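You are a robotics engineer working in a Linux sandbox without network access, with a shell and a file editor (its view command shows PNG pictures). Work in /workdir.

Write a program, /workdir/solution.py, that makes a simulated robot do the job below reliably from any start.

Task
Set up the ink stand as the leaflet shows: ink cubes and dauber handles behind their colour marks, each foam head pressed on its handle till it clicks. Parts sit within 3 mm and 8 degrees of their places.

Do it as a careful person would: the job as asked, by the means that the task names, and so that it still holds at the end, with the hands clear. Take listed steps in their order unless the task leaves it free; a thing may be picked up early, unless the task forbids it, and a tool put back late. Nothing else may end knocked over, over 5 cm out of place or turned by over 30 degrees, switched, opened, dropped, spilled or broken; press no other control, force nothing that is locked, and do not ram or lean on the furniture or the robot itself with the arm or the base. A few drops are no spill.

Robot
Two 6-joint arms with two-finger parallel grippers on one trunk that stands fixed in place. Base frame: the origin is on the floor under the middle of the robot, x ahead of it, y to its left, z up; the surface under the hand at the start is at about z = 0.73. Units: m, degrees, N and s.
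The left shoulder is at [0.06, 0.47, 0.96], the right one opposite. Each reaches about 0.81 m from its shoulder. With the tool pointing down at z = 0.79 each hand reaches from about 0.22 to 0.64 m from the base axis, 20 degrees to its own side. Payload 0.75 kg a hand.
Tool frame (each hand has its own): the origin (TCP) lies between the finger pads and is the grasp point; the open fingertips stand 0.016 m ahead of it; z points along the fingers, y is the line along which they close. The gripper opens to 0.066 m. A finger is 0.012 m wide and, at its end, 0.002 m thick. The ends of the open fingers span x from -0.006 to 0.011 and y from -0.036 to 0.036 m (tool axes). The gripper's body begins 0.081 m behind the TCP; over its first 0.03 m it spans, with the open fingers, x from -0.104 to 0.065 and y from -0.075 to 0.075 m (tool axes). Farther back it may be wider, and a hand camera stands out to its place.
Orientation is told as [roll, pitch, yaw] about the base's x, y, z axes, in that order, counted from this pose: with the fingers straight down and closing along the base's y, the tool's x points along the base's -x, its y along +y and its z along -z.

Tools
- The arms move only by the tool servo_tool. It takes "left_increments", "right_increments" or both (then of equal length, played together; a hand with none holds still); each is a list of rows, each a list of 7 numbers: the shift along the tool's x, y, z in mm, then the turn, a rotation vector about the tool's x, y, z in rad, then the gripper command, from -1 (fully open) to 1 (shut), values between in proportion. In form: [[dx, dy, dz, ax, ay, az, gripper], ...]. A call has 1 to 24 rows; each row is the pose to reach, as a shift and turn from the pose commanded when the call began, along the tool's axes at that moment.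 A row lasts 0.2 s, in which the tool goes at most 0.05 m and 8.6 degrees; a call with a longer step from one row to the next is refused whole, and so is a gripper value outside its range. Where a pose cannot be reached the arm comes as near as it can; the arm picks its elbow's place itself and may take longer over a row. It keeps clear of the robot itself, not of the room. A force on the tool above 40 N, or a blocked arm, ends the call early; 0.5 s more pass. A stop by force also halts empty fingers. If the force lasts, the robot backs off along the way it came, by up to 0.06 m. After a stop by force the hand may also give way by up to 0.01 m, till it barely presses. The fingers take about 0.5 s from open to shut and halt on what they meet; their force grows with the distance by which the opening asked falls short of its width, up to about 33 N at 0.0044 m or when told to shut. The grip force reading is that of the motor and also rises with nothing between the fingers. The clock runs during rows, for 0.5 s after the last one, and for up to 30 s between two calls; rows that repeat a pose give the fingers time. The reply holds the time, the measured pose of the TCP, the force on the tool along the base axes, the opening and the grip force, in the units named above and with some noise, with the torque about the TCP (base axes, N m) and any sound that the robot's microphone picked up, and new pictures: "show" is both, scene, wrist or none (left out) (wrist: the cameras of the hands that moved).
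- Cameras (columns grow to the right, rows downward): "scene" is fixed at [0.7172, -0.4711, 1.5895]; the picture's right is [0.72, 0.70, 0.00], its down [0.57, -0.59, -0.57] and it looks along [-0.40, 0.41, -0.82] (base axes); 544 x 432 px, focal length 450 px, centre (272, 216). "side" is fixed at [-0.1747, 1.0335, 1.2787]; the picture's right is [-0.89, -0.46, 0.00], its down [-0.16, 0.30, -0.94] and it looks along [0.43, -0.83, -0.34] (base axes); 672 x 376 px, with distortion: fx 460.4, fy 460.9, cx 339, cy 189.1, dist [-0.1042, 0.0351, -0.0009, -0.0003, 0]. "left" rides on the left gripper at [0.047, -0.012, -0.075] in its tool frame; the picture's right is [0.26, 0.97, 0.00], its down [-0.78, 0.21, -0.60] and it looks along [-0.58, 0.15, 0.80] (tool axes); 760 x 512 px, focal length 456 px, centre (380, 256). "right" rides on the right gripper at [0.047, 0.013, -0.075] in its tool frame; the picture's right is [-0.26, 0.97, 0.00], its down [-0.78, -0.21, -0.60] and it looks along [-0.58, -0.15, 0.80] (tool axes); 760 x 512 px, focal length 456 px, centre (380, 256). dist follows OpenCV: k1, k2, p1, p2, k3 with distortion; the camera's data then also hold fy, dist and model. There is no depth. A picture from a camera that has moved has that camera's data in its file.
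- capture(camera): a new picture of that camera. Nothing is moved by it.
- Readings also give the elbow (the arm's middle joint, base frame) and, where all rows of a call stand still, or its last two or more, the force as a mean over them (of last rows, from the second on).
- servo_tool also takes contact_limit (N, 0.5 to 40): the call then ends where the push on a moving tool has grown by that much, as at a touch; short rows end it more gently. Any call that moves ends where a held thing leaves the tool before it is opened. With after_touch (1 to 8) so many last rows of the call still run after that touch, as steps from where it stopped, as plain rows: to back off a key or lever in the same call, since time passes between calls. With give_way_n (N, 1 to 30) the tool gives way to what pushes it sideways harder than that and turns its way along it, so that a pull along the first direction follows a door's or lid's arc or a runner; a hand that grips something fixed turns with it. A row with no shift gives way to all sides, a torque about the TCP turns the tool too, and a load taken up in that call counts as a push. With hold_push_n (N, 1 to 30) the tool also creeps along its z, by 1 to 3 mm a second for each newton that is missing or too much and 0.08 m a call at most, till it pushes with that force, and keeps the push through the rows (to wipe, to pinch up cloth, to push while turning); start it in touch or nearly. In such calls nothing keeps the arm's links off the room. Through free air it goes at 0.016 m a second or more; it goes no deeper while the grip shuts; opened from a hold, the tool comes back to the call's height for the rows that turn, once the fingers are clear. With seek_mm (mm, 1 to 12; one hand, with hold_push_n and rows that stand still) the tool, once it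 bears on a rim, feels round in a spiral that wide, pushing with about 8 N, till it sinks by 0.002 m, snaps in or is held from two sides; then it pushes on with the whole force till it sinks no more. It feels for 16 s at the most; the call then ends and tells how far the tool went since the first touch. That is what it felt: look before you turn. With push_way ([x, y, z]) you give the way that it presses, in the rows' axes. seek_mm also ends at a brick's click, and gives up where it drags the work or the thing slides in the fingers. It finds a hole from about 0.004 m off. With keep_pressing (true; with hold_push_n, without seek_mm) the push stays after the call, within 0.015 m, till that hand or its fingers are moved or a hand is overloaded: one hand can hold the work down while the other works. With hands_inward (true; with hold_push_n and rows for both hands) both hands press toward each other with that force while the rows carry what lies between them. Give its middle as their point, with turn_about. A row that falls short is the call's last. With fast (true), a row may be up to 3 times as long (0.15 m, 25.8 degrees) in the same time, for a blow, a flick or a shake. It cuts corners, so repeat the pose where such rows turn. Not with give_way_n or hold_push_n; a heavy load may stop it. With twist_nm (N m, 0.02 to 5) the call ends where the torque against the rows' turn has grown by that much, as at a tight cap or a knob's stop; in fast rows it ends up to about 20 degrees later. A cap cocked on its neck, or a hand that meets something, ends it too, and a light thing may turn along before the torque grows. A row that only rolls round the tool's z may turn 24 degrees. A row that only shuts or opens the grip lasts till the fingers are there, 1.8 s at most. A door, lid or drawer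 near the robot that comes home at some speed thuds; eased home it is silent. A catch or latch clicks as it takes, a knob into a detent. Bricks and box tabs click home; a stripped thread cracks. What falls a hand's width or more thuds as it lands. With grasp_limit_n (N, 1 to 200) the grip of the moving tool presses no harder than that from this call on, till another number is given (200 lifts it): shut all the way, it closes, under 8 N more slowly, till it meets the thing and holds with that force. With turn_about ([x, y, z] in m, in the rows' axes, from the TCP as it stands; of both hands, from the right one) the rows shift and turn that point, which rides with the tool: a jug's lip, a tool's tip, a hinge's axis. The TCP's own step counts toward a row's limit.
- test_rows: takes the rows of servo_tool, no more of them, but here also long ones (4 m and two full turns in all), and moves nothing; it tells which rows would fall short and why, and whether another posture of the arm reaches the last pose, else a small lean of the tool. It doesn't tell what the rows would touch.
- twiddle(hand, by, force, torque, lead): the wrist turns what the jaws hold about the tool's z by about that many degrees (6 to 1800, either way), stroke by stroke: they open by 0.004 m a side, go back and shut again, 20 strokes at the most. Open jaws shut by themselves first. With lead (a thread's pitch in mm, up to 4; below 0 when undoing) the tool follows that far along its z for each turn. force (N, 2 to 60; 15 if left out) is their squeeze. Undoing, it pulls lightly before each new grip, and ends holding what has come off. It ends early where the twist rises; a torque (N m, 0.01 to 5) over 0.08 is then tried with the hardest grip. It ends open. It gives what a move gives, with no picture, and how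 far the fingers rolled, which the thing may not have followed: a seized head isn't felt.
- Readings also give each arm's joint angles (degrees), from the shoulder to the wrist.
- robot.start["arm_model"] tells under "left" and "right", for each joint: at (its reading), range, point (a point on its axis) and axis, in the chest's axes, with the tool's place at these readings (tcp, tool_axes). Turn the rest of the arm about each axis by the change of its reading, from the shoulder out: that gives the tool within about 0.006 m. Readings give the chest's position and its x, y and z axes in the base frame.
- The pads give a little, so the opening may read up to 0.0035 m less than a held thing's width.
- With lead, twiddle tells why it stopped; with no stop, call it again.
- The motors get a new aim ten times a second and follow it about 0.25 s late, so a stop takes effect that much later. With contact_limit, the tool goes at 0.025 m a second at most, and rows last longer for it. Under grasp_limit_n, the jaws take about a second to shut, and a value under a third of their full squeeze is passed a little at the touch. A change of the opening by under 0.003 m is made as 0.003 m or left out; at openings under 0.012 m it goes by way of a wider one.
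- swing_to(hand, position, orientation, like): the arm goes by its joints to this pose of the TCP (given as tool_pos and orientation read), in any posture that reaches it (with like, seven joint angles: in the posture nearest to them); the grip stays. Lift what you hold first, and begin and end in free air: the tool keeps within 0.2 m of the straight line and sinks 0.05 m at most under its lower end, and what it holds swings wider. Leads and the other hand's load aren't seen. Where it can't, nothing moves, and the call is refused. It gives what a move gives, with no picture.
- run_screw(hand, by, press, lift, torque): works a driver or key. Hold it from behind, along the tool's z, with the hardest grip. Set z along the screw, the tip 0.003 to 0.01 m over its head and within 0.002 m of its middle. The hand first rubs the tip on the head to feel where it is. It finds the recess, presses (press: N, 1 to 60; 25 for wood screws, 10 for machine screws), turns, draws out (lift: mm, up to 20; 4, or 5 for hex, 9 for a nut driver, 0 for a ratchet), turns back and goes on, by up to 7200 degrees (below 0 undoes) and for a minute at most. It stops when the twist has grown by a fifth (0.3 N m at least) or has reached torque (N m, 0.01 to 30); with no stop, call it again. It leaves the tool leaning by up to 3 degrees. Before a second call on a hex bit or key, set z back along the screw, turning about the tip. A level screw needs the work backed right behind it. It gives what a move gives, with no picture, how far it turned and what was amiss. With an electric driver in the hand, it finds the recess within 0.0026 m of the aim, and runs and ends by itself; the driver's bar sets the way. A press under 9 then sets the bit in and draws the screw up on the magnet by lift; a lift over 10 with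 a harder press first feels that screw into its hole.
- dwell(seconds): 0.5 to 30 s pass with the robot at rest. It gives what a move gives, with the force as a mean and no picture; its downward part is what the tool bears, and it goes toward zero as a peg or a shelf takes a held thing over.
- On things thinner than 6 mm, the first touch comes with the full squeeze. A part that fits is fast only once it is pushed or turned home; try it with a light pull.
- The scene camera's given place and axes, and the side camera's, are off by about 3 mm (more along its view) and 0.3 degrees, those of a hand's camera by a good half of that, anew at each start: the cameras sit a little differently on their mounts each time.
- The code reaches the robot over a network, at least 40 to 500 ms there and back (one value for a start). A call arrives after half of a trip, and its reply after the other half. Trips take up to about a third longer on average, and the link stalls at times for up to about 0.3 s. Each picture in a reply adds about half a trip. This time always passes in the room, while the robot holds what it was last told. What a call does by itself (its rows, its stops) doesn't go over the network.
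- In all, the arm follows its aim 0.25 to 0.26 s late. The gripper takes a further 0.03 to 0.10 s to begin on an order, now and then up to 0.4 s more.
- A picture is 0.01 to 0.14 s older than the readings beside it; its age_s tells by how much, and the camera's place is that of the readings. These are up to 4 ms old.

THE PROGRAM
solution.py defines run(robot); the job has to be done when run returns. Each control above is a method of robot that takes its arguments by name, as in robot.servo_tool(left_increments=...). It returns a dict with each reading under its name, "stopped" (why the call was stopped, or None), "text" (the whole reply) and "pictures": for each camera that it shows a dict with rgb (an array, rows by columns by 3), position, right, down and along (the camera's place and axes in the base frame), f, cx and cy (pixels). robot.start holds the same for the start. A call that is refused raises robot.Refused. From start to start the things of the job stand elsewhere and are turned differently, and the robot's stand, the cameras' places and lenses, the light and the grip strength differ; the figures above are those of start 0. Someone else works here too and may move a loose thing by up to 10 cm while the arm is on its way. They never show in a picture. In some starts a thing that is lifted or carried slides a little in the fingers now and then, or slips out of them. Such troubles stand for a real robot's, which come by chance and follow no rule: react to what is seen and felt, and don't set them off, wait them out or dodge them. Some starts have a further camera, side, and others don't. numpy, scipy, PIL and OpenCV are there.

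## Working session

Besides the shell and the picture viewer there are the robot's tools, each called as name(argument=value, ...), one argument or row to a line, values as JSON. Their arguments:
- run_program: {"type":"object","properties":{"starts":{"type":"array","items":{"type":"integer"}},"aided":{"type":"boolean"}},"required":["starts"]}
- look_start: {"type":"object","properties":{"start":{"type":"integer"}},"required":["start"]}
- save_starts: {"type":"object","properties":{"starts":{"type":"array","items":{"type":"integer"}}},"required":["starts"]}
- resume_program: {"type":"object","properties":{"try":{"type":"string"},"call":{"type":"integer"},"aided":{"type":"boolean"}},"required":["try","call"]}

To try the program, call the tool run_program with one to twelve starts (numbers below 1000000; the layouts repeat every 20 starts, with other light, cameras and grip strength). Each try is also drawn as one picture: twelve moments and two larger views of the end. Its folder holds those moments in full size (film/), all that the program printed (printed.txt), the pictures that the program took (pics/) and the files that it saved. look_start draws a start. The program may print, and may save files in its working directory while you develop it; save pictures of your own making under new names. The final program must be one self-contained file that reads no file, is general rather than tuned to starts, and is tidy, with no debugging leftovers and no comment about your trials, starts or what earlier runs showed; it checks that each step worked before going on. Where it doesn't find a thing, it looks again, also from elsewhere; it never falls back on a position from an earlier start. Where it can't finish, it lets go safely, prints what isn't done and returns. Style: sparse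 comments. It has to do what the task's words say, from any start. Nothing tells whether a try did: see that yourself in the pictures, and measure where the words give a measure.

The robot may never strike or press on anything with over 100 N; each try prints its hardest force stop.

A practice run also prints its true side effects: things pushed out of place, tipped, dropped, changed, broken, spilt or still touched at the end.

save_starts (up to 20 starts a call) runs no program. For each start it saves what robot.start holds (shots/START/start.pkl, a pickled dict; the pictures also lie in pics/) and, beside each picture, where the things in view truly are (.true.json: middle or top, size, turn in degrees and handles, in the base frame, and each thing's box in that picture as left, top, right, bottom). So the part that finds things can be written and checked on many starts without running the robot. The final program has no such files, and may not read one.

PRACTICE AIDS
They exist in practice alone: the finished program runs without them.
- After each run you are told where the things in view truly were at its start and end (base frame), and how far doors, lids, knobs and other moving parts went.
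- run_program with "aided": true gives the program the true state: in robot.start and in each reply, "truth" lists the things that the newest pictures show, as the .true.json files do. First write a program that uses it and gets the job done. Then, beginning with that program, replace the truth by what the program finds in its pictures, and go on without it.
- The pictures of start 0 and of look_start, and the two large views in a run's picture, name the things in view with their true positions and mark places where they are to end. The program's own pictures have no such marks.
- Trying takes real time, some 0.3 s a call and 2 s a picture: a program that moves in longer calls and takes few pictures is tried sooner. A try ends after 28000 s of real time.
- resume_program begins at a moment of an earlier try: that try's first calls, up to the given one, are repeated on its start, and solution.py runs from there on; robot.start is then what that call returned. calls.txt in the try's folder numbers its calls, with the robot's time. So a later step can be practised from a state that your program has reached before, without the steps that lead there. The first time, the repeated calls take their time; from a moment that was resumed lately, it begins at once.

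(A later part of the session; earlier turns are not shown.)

View /workdir/v/a.png

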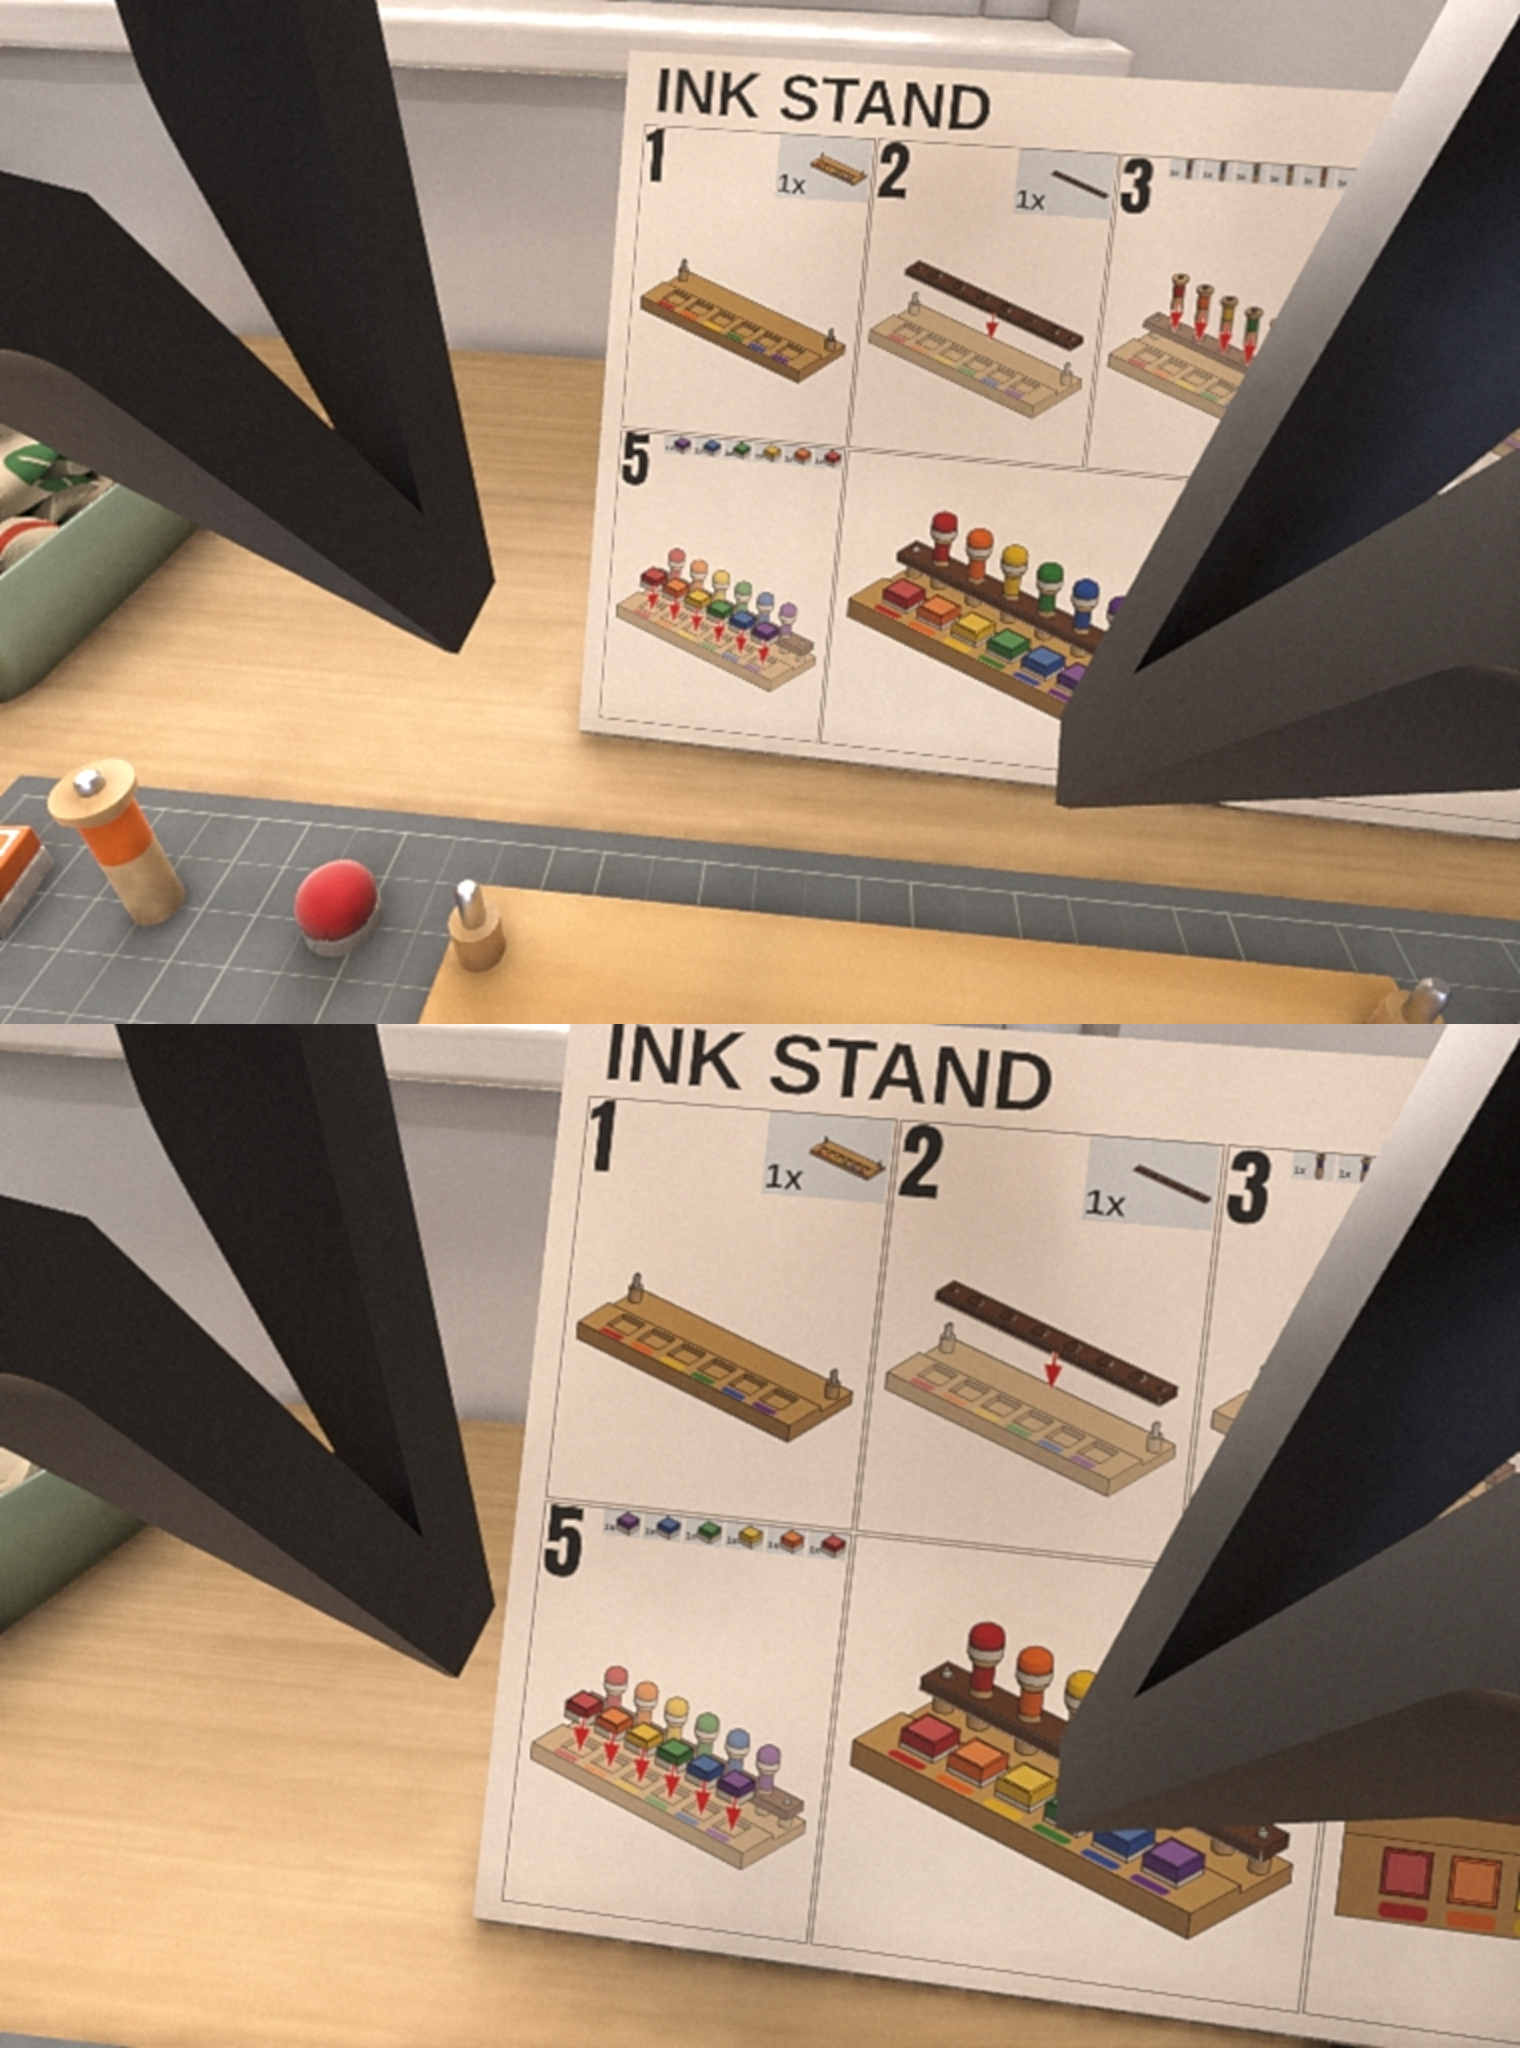

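View /workdir/v/b.png

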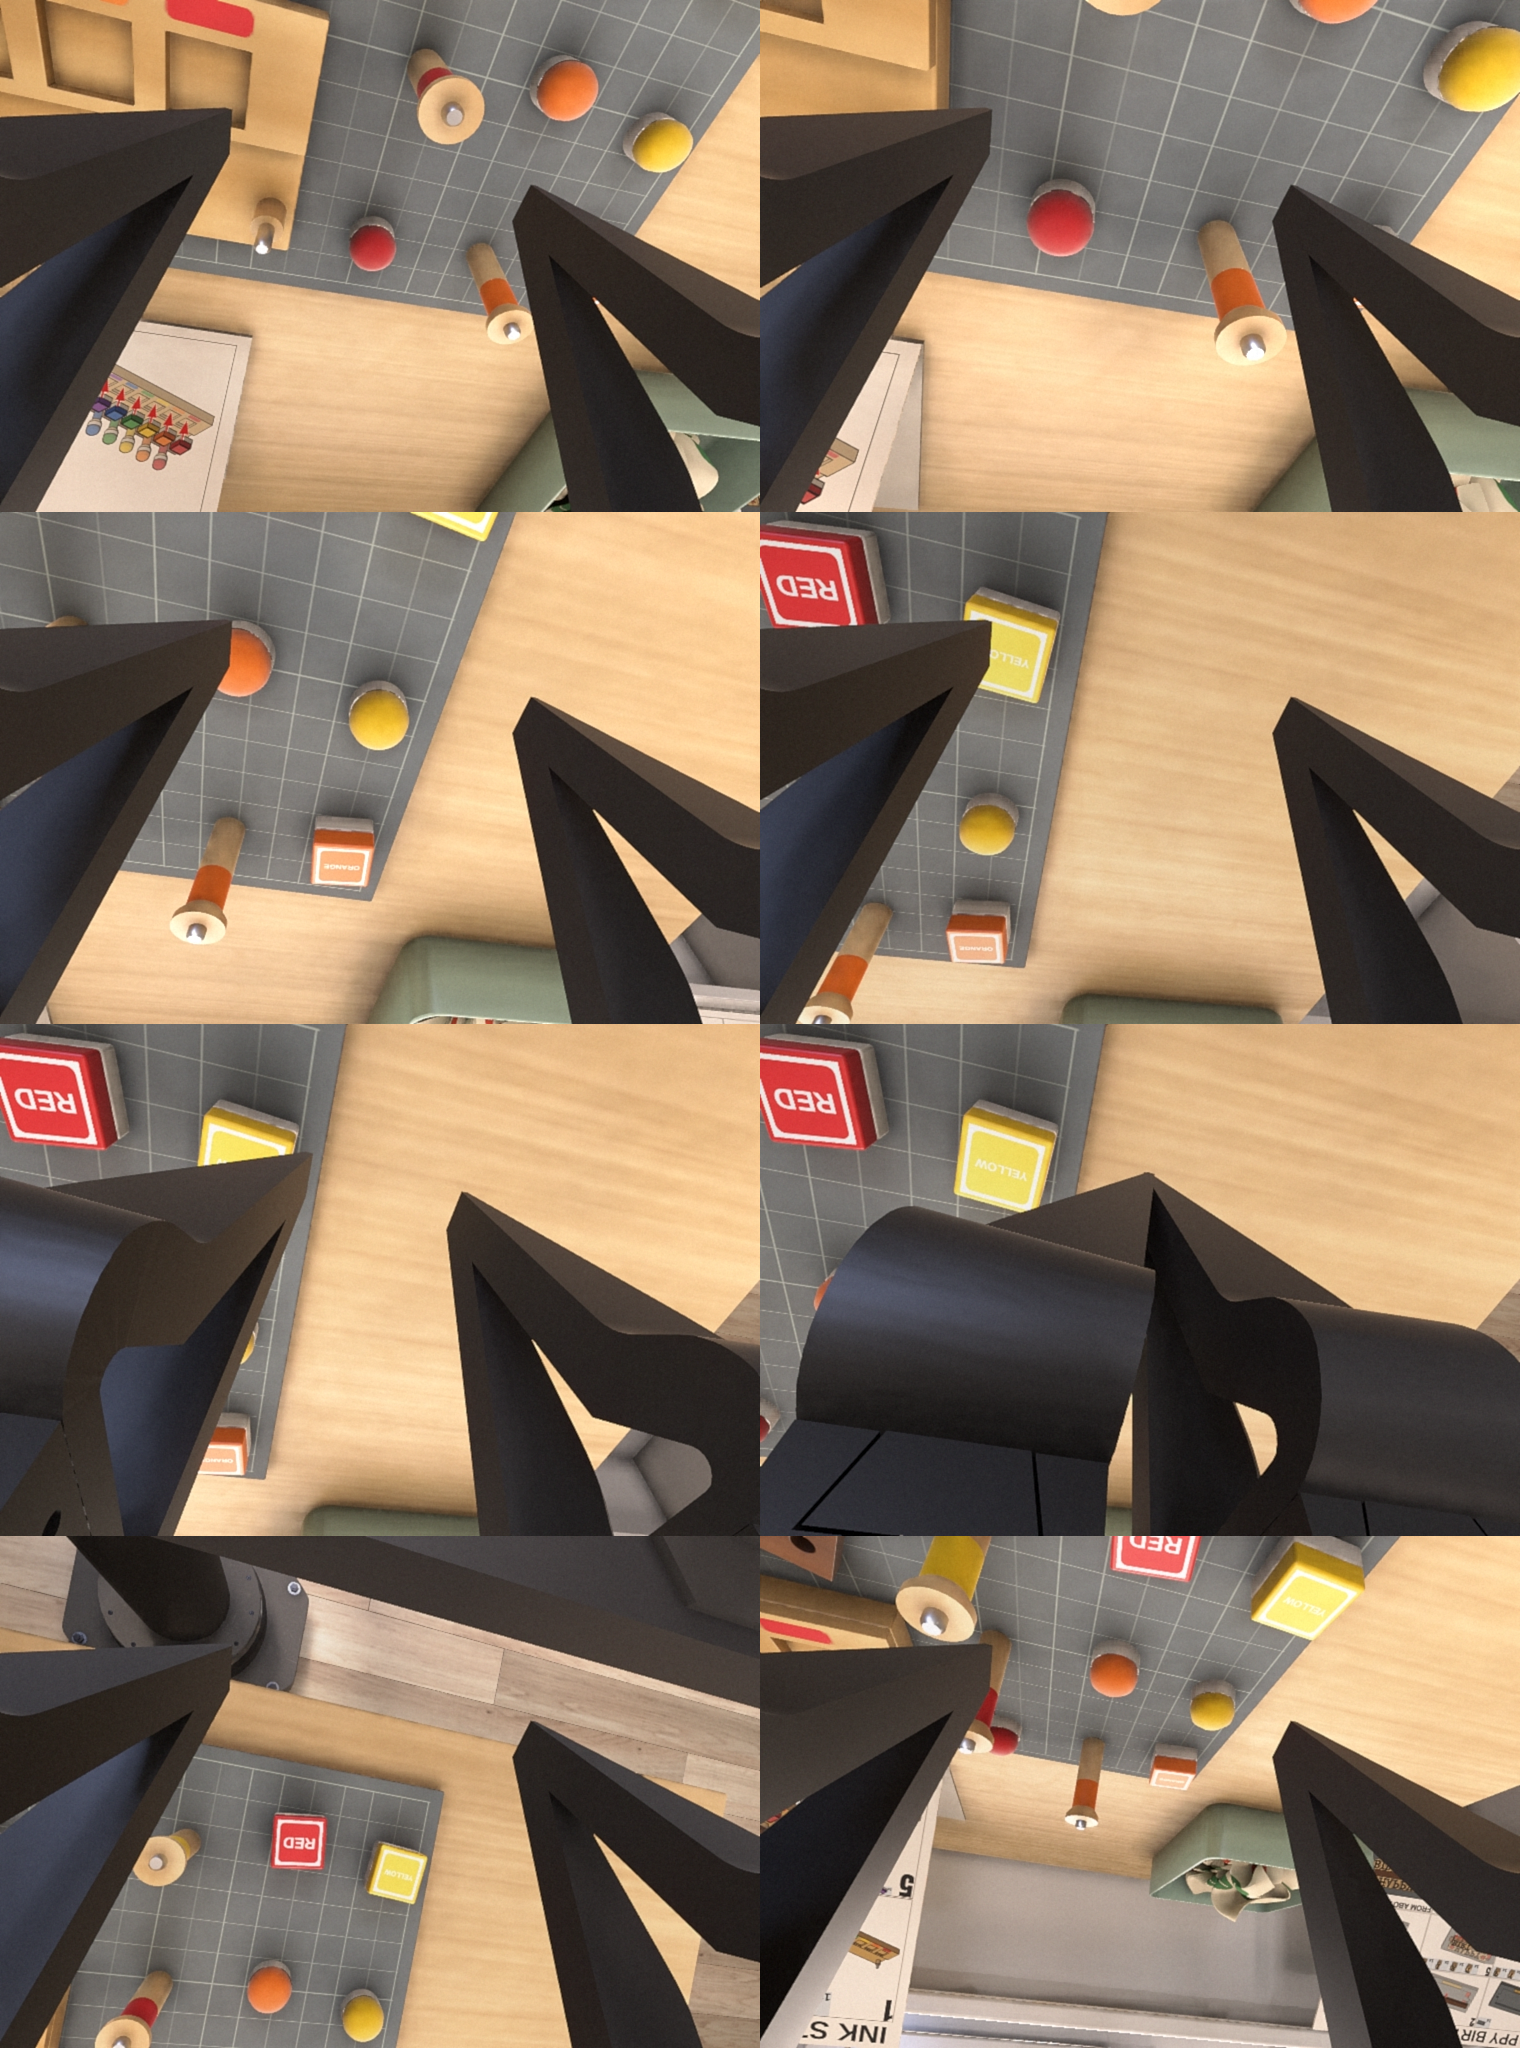

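```bash
cd /workdir; cat > dev/base.py <<'EOF'
import numpy as np, pickle, time
from scipy.spatial.transform import Rotation as Rot
np.set_printoptions(precision=4, suppress=True, linewidth=200)
R0 = np.diag([-1.0, 1.0, -1.0])
def rpy2R(o): return Rot.from_euler('xyz', o, degrees=True).as_matrix() @ R0
def R2rpy(R): return Rot.from_matrix(R @ R0).as_euler('xyz', degrees=True)
def rv(w): return Rot.from_rotvec(w).as_matrix()
def lg(R): return Rot.from_matrix(R).as_rotvec()
J6 = [0, 1, 3, 4, 5, 6]
class Kin:
    def __init__(s, start, side):
        m = start['arm_model'][side]
        s.at = np.radians(m['at'])[J6]
        s.pt = np.array(m['point'])[J6] + [0, 0, 0.96]
        s.ax = np.array(m['axis'])[J6]; s.ax /= np.linalg.norm(s.ax, axis=1)[:, None]
        s.tcp = np.array(m['tcp']) + [0, 0, 0.96]
        s.R = Rot.from_matrix(np.array(m['tool_axes']).T).as_matrix()
    def fk(s, q):
        R, t = np.eye(3), np.zeros(3); A = []; P = []
        for i in range(6):
            A.append(R @ s.ax[i]); P.append(R @ s.pt[i] + t)
            Ri = rv(s.ax[i] * (q[i] - s.at[i]))
            t = t + R @ (s.pt[i] - Ri @ s.pt[i]); R = R @ Ri
        p = R @ s.tcp + t; A = np.array(A); P = np.array(P)
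        return p, R @ s.R, np.vstack([np.cross(A, p - P).T, A.T])
    def ik(s, p, R, q):
        q = np.array(q, float)
        for _ in range(60):
            p0, R0_, J = s.fk(q)
            e = np.r_[p - p0, lg(R @ R0_.T)]
            if np.abs(e).max() < 1e-7: break
            d = np.linalg.solve(J.T @ J + 1e-7 * np.eye(6), J.T @ e)
            q += d * min(1, 0.3 / np.abs(d).max())
        return q, np.abs(e).max()
LOG = []
class Arm:
    def __init__(s, robot, side):
        s.r, s.side = robot, side
        s.last = robot.start
        s.kin = Kin(robot.start, side)
        s.cp = np.array(robot.start[side + '_tool_pos'])
        s.cR = rpy2R([0, 0, 0])
        s.g = -1
    def pos(s): return np.array(s.last[s.side + '_tool_pos'])
    def R(s): return rpy2R(s.last[s.side + '_orientation'])
    def q(s): return s.kin.ik(s.pos(), s.R(), np.radians(s.last[s.side + '_joint angles'])[J6])[0]
    def go(s, p=None, rpy=None, g=None, step=0.03, hold=1, R=None, quiet=False, **kw):
        p = s.cp if p is None else np.array(p, float)
        if R is None: R = s.cR if rpy is None else rpy2R(rpy)
        wr = p - 0.2 * R[:, 2] - s.kin.pt[1]
        if np.linalg.norm(wr) > 0.6:
            print('unreachable', p, np.linalg.norm(wr)); return None
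        if g is not None: s.g = g
        d = s.cR.T @ (p - s.cp); w = lg(s.cR.T @ R)
        n = int(max(1, np.ceil(np.linalg.norm(d) / step), np.ceil(np.linalg.norm(w) / 0.12)))
        rows = [list(d * 1000 * k / n) + list(w * k / n) + [s.g] for k in range(1, n + 1)]
        rows += [rows[-1]] * hold
        s.last = s.r.servo_tool(**{s.side + '_increments': rows}, **kw)
        s.cp, s.cR = p, R
        L = s.last
        if not quiet: print(s.side, 'cmd', np.round(p, 4), np.round(R2rpy(R), 1), 'got', L[s.side + '_tool_pos'], L[s.side + '_orientation'], 'F', L[s.side + '_ft_force'], 'w', L[s.side + '_width'], L[s.side + '_grip_force'], 't', L['clock'], L['stopped'])
        LOG.append(dict(L, side=s.side, cp=p, cR=R))
        return L
EOF
cat dev/base.py > solution.py; cat >> solution.py <<'EOF'
def run(robot):
    t0 = time.time()
    LOG.append(robot.start)
    rng = np.random.default_rng(0)
    L, R = Arm(robot, 'left'), Arm(robot, 'right')
    for A, B, sg in ((L, R, 1), (R, L, -1)):
        B.go([0.30, -sg * 0.40, 1.0], [0, 0, 0])
        k = 0
        while k < 22:
            p = np.array([rng.uniform(0.3, 0.52), -0.02 + sg * rng.uniform(0.0, 0.28), rng.uniform(0.86, 0.98)])
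            o = [rng.uniform(-10, 10), rng.uniform(-25, 30), rng.uniform(-50, 50) - sg * 20]
            if np.linalg.norm(p - 0.2 * rpy2R(o)[:, 2] - A.kin.pt[1]) > 0.595: continue
            A.go(p, o, show='wrist', hold=2); k += 1
        print('time', time.time() - t0)
        A.go([0.42, sg * 0.15, 0.88], [0, 0, 0])
        q = A.kin.ik(A.cp, A.cR, A.q())[0]
        for j in range(6):
            for d in [0.5] * 4 + [-0.5] * 8 + [0.5] * 4:
                q[j] += np.radians(d) * (0.6 if j < 3 else 1)
                p, Rr, _ = A.kin.fk(q)
                A.go(p, R=Rr, quiet=True, hold=0)
                print(j, np.round(np.degrees(q), 2), np.round(np.degrees(A.q() - q), 2), A.last[A.side + '_ft_force'], A.last[A.side + '_torque'])
        print('time', time.time() - t0)
    pickle.dump(LOG, open('log.pkl', 'wb'))
EOF
```

```text
(no output)
```

run_program(
  starts=[6,8],
  aided=true,
)

```text
start 6: the program ran to its end; ended at 297 s after 240 calls; force stops 0; side effects: none; picture: runs/004_start6/film.png
truly, at the start (base frame, m): ink stand base middle [0.48, -0.02, 0.765], turned -90.0 degrees; dauber rail middle [0.345, -0.02, 0.745], turned -90.0 degrees; ink cube middle [0.329, 0.256, 0.75], turned -83.0 degrees; dauber handle middle [0.432, 0.188, 0.775], turned -90.0 degrees; ink cube middle [0.524, 0.319, 0.75], turned -83.0 degrees; dauber handle middle [0.53, 0.256, 0.775], turned -90.0 degrees; ink cube middle [0.339, 0.321, 0.75], turned -95.0 degrees; dauber handle middle [0.343, 0.189, 0.775], turned -90.0 degrees; ink cube middle [0.429, -0.298, 0.75], turned -82.0 degrees; dauber handle middle [0.521, -0.362, 0.775], turned -90.0 degrees; ink cube middle [0.531, -0.295, 0.75], turned -103.0 degrees; dauber handle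 middle [0.336, -0.292, 0.775], turned -90.0 degrees; ink cube middle [0.338, -0.359, 0.75], turned -95.0 degrees; dauber handle middle [0.429, -0.359, 0.775], turned -90.0 degrees; foam head middle [0.531, 0.187, 0.751], turned -90.0 degrees; foam head middle [0.424, 0.255, 0.751], turned -90.0 degrees
truly, at the end (base frame, m): ink stand base middle [0.48, -0.02, 0.765], turned -90.0 degrees; dauber rail middle [0.345, -0.02, 0.745], turned -90.0 degrees; ink cube middle [0.329, 0.256, 0.75], turned -83.0 degrees; dauber handle middle [0.432, 0.188, 0.775], turned -90.0 degrees; ink cube middle [0.524, 0.319, 0.75], turned -83.0 degrees; dauber handle middle [0.53, 0.256, 0.775], turned -90.0 degrees; ink cube middle [0.339, 0.321, 0.75], turned -95.0 degrees; dauber handle middle [0.343, 0.189, 0.775], turned -90.0 degrees; ink cube middle [0.429, -0.298, 0.75], turned -82.0 degrees; dauber handle middle [0.521, -0.362, 0.775], turned -90.0 degrees; ink cube middle [0.531, -0.295, 0.75], turned -103.0 degrees; dauber handle middle [0.336, -0.292, 0.775], turned -90.0 degrees; ink cube middle [0.338, -0.359, 0.75], turned -95.0 degrees; dauber handle middle [0.429, -0.359, 0.775], turned -90.0 degrees; foam head middle [0.531, 0.187, 0.751], turned -90.0 degrees; foam head middle [0.424, 0.255, 0.751], turned -90.0 degrees
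 -0.2 ] [-2.5, -2.9, 0.1] [-0.04, 0.24, 0.0]
4 [41.62 30.21 81.21  0.03 66.62 41.56] [ 0.02  0.46 -0.43  0.2   1.27 -0.26] [2.0, 2.1, 1.3] [-0.2, 0.35, -0.03]
4 [41.62 30.21 81.21  0.03 67.12 41.56] [ 0.03  0.43 -0.24  0.05  0.61 -0.09] [2.8, 3.1, -0.2] [0.28, -0.28, 0.02]
4 [41.62 30.21 81.21  0.03 67.62 41.56] [ 0.04  0.45 -0.26  0.07  0.89 -0.09] [-3.2, -2.3, -1.1] [0.18, -0.33, 0.03]
4 [41.62 30.21 81.21  0.03 68.12 41.56] [ 0.06  0.43 -0.24  0.03  0.95 -0.05] [-7.3, -7.5, -1.8] [0.16, -0.31, 0.02]
4 [41.62 30.21 81.21  0.03 68.62 41.56] [ 0.04  0.45 -0.38  0.1   0.79 -0.1 ] [3.6, 2.7, 0.9] [-0.18, 0.11, 0.05]
5 [41.62 30.21 81.21  0.03 68.62 42.06] [ 0.02  0.45 -0.37  0.16  1.   -0.55] [-8.0, -7.6, -1.5] [0.13, -0.34, 0.08]
5 [41.62 30.21 81.21  0.03 68.62 42.56] [ 0.02  0.45 -0.4   0.16  1.02 -0.84] [-3.9, -3.7, -0.5] [0.07, -0.22, 0.06]
5 [41.62 30.21 81.21  0.03 68.62 43.06] [ 0.04  0.43 -0.36 -0.04  1.07 -0.25] [-1.6, -2.9, 0.0] [-0.03, -0.02, 0.01]
5 [41.62 30.21 81.21  0.03 68.62 43.56] [ 0.03  0.42 -0.35  0.05  0.85 -0.29] [4.3, 3.2, 1.1] [-0.17, 0.35, -0.02]
5 [41.62 30.21 81.21  0.03 68.62 43.06] [ 0.02  0.43 -0.37  0.11  1.07 -0.23] [-8.2, -7.3, -2.0] [0.14, -0.37, 0.0]
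5 [41.62 30.21 81.21  0.03 68.62 42.56] [ 0.02  0.44 -0.39  0.25  1.09 -0.37] [-3.5, -2.9, -0.3] [-0.23, 0.09, 0.07]
5 [41.62 30.21 81.21  0.03 68.62 42.06] [ 0.05  0.45 -0.41  0.1   0.95  0.01] [3.8, 3.1, 1.5] [-0.14, 0.38, -0.07]
5 [41.62 30.21 81.21  0.03 68.62 41.56] [ 0.03  0.47 -0.44  0.1   0.96  0.39] [1.6, 2.3, 0.0] [0.07, 0.08, -0.02]
5 [41.62 30.21 81.21  0.03 68.62 41.06] [ 0.03  0.46 -0.41  0.07  1.09 -0.09] [-3.0, -3.0, -1.3] [0.16, -0.34, -0.01]
5 [41.62 30.21 81.21  0.03 68.62 40.56] [ 0.03  0.46 -0.39  0.22  0.94 -0.15] [7.2, 6.7, 1.3] [-0.35, 0.23, 0.04]
5 [41.62 30.21 81.21  0.03 68.62 40.06] [ 0.01  0.44 -0.37  0.06  0.92  0.19] [-1.1, -1.1, 0.2] [0.15, 0.02, -0.04]
5 [41.62 30.21 81.21  0.03 68.62 39.56] [ 0.04  0.45 -0.36  0.05  0.91 -0.18] [-1.3, -1.3, 0.0] [0.07, -0.29, 0.04]
5 [41.62 30.21 81.21  0.03 68.62 40.06] [ 0.04  0.47 -0.39  0.12  1.   -0.41] [-7.6, -6.6, -0.7] [0.19, -0.4, 0.04]
5 [41.62 30.21 81.21  0.03 68.62 40.56] [ 0.02  0.48 -0.41  0.07  0.79 -0.41] [5.9, 4.3, 1.2] [-0.16, 0.34, 0.0]
5 [41.62 30.21 81.21  0.03 68.62 41.06] [ 0.06  0.51 -0.47  0.07  0.95 -0.57] [-1.6, -2.7, -0.7] [0.18, -0.35, 0.05]
5 [41.62 30.21 81.21  0.03 68.62 41.56] [ 0.03  0.51 -0.46  0.    1.01 -0.38] [-2.8, -3.1, -1.2] [0.25, -0.3, 0.05]
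time 150.56620049476624

start 8: the program ran to its end; ended at 334 s after 240 calls; force stops 0; side effects: none; picture: runs/004_start8/film.png
truly, at the start (base frame, m): ink stand base middle [0.53, -0.02, 0.765], turned -90.0 degrees; dauber rail middle [0.395, -0.02, 0.745], turned -90.0 degrees; ink cube middle [0.379, 0.256, 0.75], turned -83.0 degrees; dauber handle middle [0.482, 0.188, 0.775], turned -90.0 degrees; ink cube middle [0.574, 0.319, 0.75], turned -83.0 degrees; dauber handle middle [0.579, 0.256, 0.775], turned -90.0 degrees; ink cube middle [0.389, 0.321, 0.75], turned -95.0 degrees; dauber handle middle [0.393, 0.189, 0.775], turned -90.0 degrees; ink cube middle [0.479, -0.298, 0.75], turned -82.0 degrees; dauber handle middle [0.571, -0.362, 0.775], turned -90.0 degrees; ink cube middle [0.581, -0.295, 0.75], turned -103.0 degrees; dauber handle middle [0.386, -0.292, 0.775], turned -90.0 degrees; ink cube middle [0.388, -0.359, 0.75], turned -95.0 degrees; dauber handle middle [0.479, -0.359, 0.775], turned -90.0 degrees; foam head middle [0.581, 0.187, 0.751], turned -90.0 degrees; foam head middle [0.474, 0.255, 0.751], turned -90.0 degrees
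truly, at the end (base frame, m): ink stand base middle [0.53, -0.02, 0.765], turned -90.0 degrees; dauber rail middle [0.395, -0.02, 0.745], turned -90.0 degrees; ink cube middle [0.379, 0.256, 0.75], turned -83.0 degrees; dauber handle middle [0.482, 0.188, 0.775], turned -90.0 degrees; ink cube middle [0.574, 0.319, 0.75], turned -83.0 degrees; dauber handle middle [0.579, 0.256, 0.775], turned -90.0 degrees; ink cube middle [0.389, 0.321, 0.75], turned -95.0 degrees; dauber handle middle [0.393, 0.189, 0.775], turned -90.0 degrees; ink cube middle [0.479, -0.298, 0.75], turned -82.0 degrees; dauber handle middle [0.571, -0.362, 0.775], turned -90.0 degrees; ink cube middle [0.581, -0.295, 0.75], turned -103.0 degrees; dauber handle middle [0.386, -0.292, 0.775], turned -90.0 degrees; ink cube middle [0.388, -0.359, 0.75], turned -95.0 degrees; dauber handle middle [0.479, -0.359, 0.775], turned -90.0 degrees; foam head middle [0.581, 0.187, 0.751], turned -90.0 degrees; foam head middle [0.474, 0.255, 0.751], turned -90.0 degrees
.25  1.42 -0.09] [-2.0, -0.5, 2.0] [-0.31, 0.2, 0.03]
4 [41.63 30.22 81.19  0.03 66.63 41.57] [ 0.02  0.6  -0.85  0.3   1.2  -0.09] [3.6, 3.0, 1.3] [-0.3, 0.19, 0.02]
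4 [41.63 30.22 81.19  0.03 67.13 41.57] [ 0.01  0.66 -0.94  0.28  1.01 -0.4 ] [-0.4, -0.4, -0.2] [0.17, -0.32, 0.06]
4 [41.63 30.22 81.19  0.03 67.63 41.57] [-0.    0.57 -0.78  0.26  0.73 -0.4 ] [0.2, 0.2, -0.6] [0.22, -0.36, 0.03]
4 [41.63 30.22 81.19  0.03 68.13 41.57] [ 0.01  0.63 -0.91  0.3   0.79 -0.4 ] [0.4, 0.7, -0.3] [0.2, -0.37, 0.05]
4 [41.63 30.22 81.19  0.03 68.63 41.57] [ 0.01  0.61 -0.82  0.27  0.66 -0.38] [0.0, -0.2, -0.5] [0.2, -0.32, 0.04]
5 [41.63 30.22 81.19  0.03 68.63 42.07] [ 0.03  0.57 -0.78  0.24  1.21 -0.56] [-6.3, -5.9, -1.2] [0.14, -0.31, 0.06]
5 [41.63 30.22 81.19  0.03 68.63 42.57] [ 0.01  0.55 -0.74  0.32  1.13 -0.81] [-0.9, -0.6, 2.1] [-0.26, 0.19, 0.06]
5 [41.63 30.22 81.19  0.03 68.63 43.07] [ 0.02  0.55 -0.73  0.34  1.12 -0.4 ] [-0.2, 0.3, 0.5] [-0.3, 0.16, 0.05]
5 [41.63 30.22 81.19  0.03 68.63 43.57] [ 0.01  0.56 -0.77  0.27  1.21 -0.29] [-8.4, -7.8, -1.4] [0.33, -0.18, -0.04]
5 [41.63 30.22 81.19  0.03 68.63 43.07] [ 0.03  0.57 -0.8   0.27  1.22 -0.17] [-1.1, -0.9, 0.9] [-0.24, 0.19, 0.04]
5 [41.63 30.22 81.19  0.03 68.63 42.57] [ 0.03  0.6  -0.85  0.26  1.25 -0.16] [3.3, 4.0, 1.6] [-0.3, 0.19, 0.02]
5 [41.63 30.22 81.19  0.03 68.63 42.07] [ 0.01  0.58 -0.79  0.33  1.15 -0.21] [4.0, 3.5, 0.7] [-0.31, 0.21, 0.07]
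5 [41.63 30.22 81.19  0.03 68.63 41.57] [ 0.04  0.58 -0.79  0.17  1.14  0.17] [-3.9, -4.6, -0.9] [0.33, -0.19, -0.08]
5 [41.63 30.22 81.19  0.03 68.63 41.07] [ 0.01  0.56 -0.76  0.24  1.07 -0.27] [2.2, 3.2, 2.5] [-0.3, 0.24, 0.03]
5 [41.63 30.22 81.19  0.03 68.63 40.57] [ 0.03  0.59 -0.7   0.23  0.98 -0.26] [6.1, 5.6, 1.2] [-0.29, 0.18, 0.0]
5 [41.63 30.22 81.19  0.03 68.63 40.07] [-0.01  0.59 -0.71  0.22  0.99 -0.09] [-4.4, -4.2, -0.5] [0.33, -0.18, -0.05]
5 [41.63 30.22 81.19  0.03 68.63 39.57] [-0.01  0.58 -0.57  0.22  0.86  0.11] [7.2, 5.6, 1.4] [-0.31, 0.21, 0.02]
5 [41.63 30.22 81.19  0.03 68.63 40.07] [-0.01  0.59 -0.56  0.22  0.84 -0.39] [6.5, 5.5, 0.8] [-0.29, 0.17, 0.02]
5 [41.63 30.22 81.19  0.03 68.63 40.57] [ 0.    0.58 -0.53  0.22  0.82 -0.68] [3.1, 2.1, -0.2] [-0.19, 0.05, 0.08]
5 [41.63 30.22 81.19  0.03 68.63 41.07] [ 0.04  0.58 -0.54  0.08  0.96 -0.09] [-4.6, -4.5, -0.6] [0.22, -0.19, -0.04]
5 [41.63 30.22 81.19  0.03 68.63 41.57] [ 0.    0.6  -0.57  0.23  0.98 -0.38] [-1.8, -2.0, -1.4] [0.03, -0.17, 0.09]
time 166.11672139167786
```

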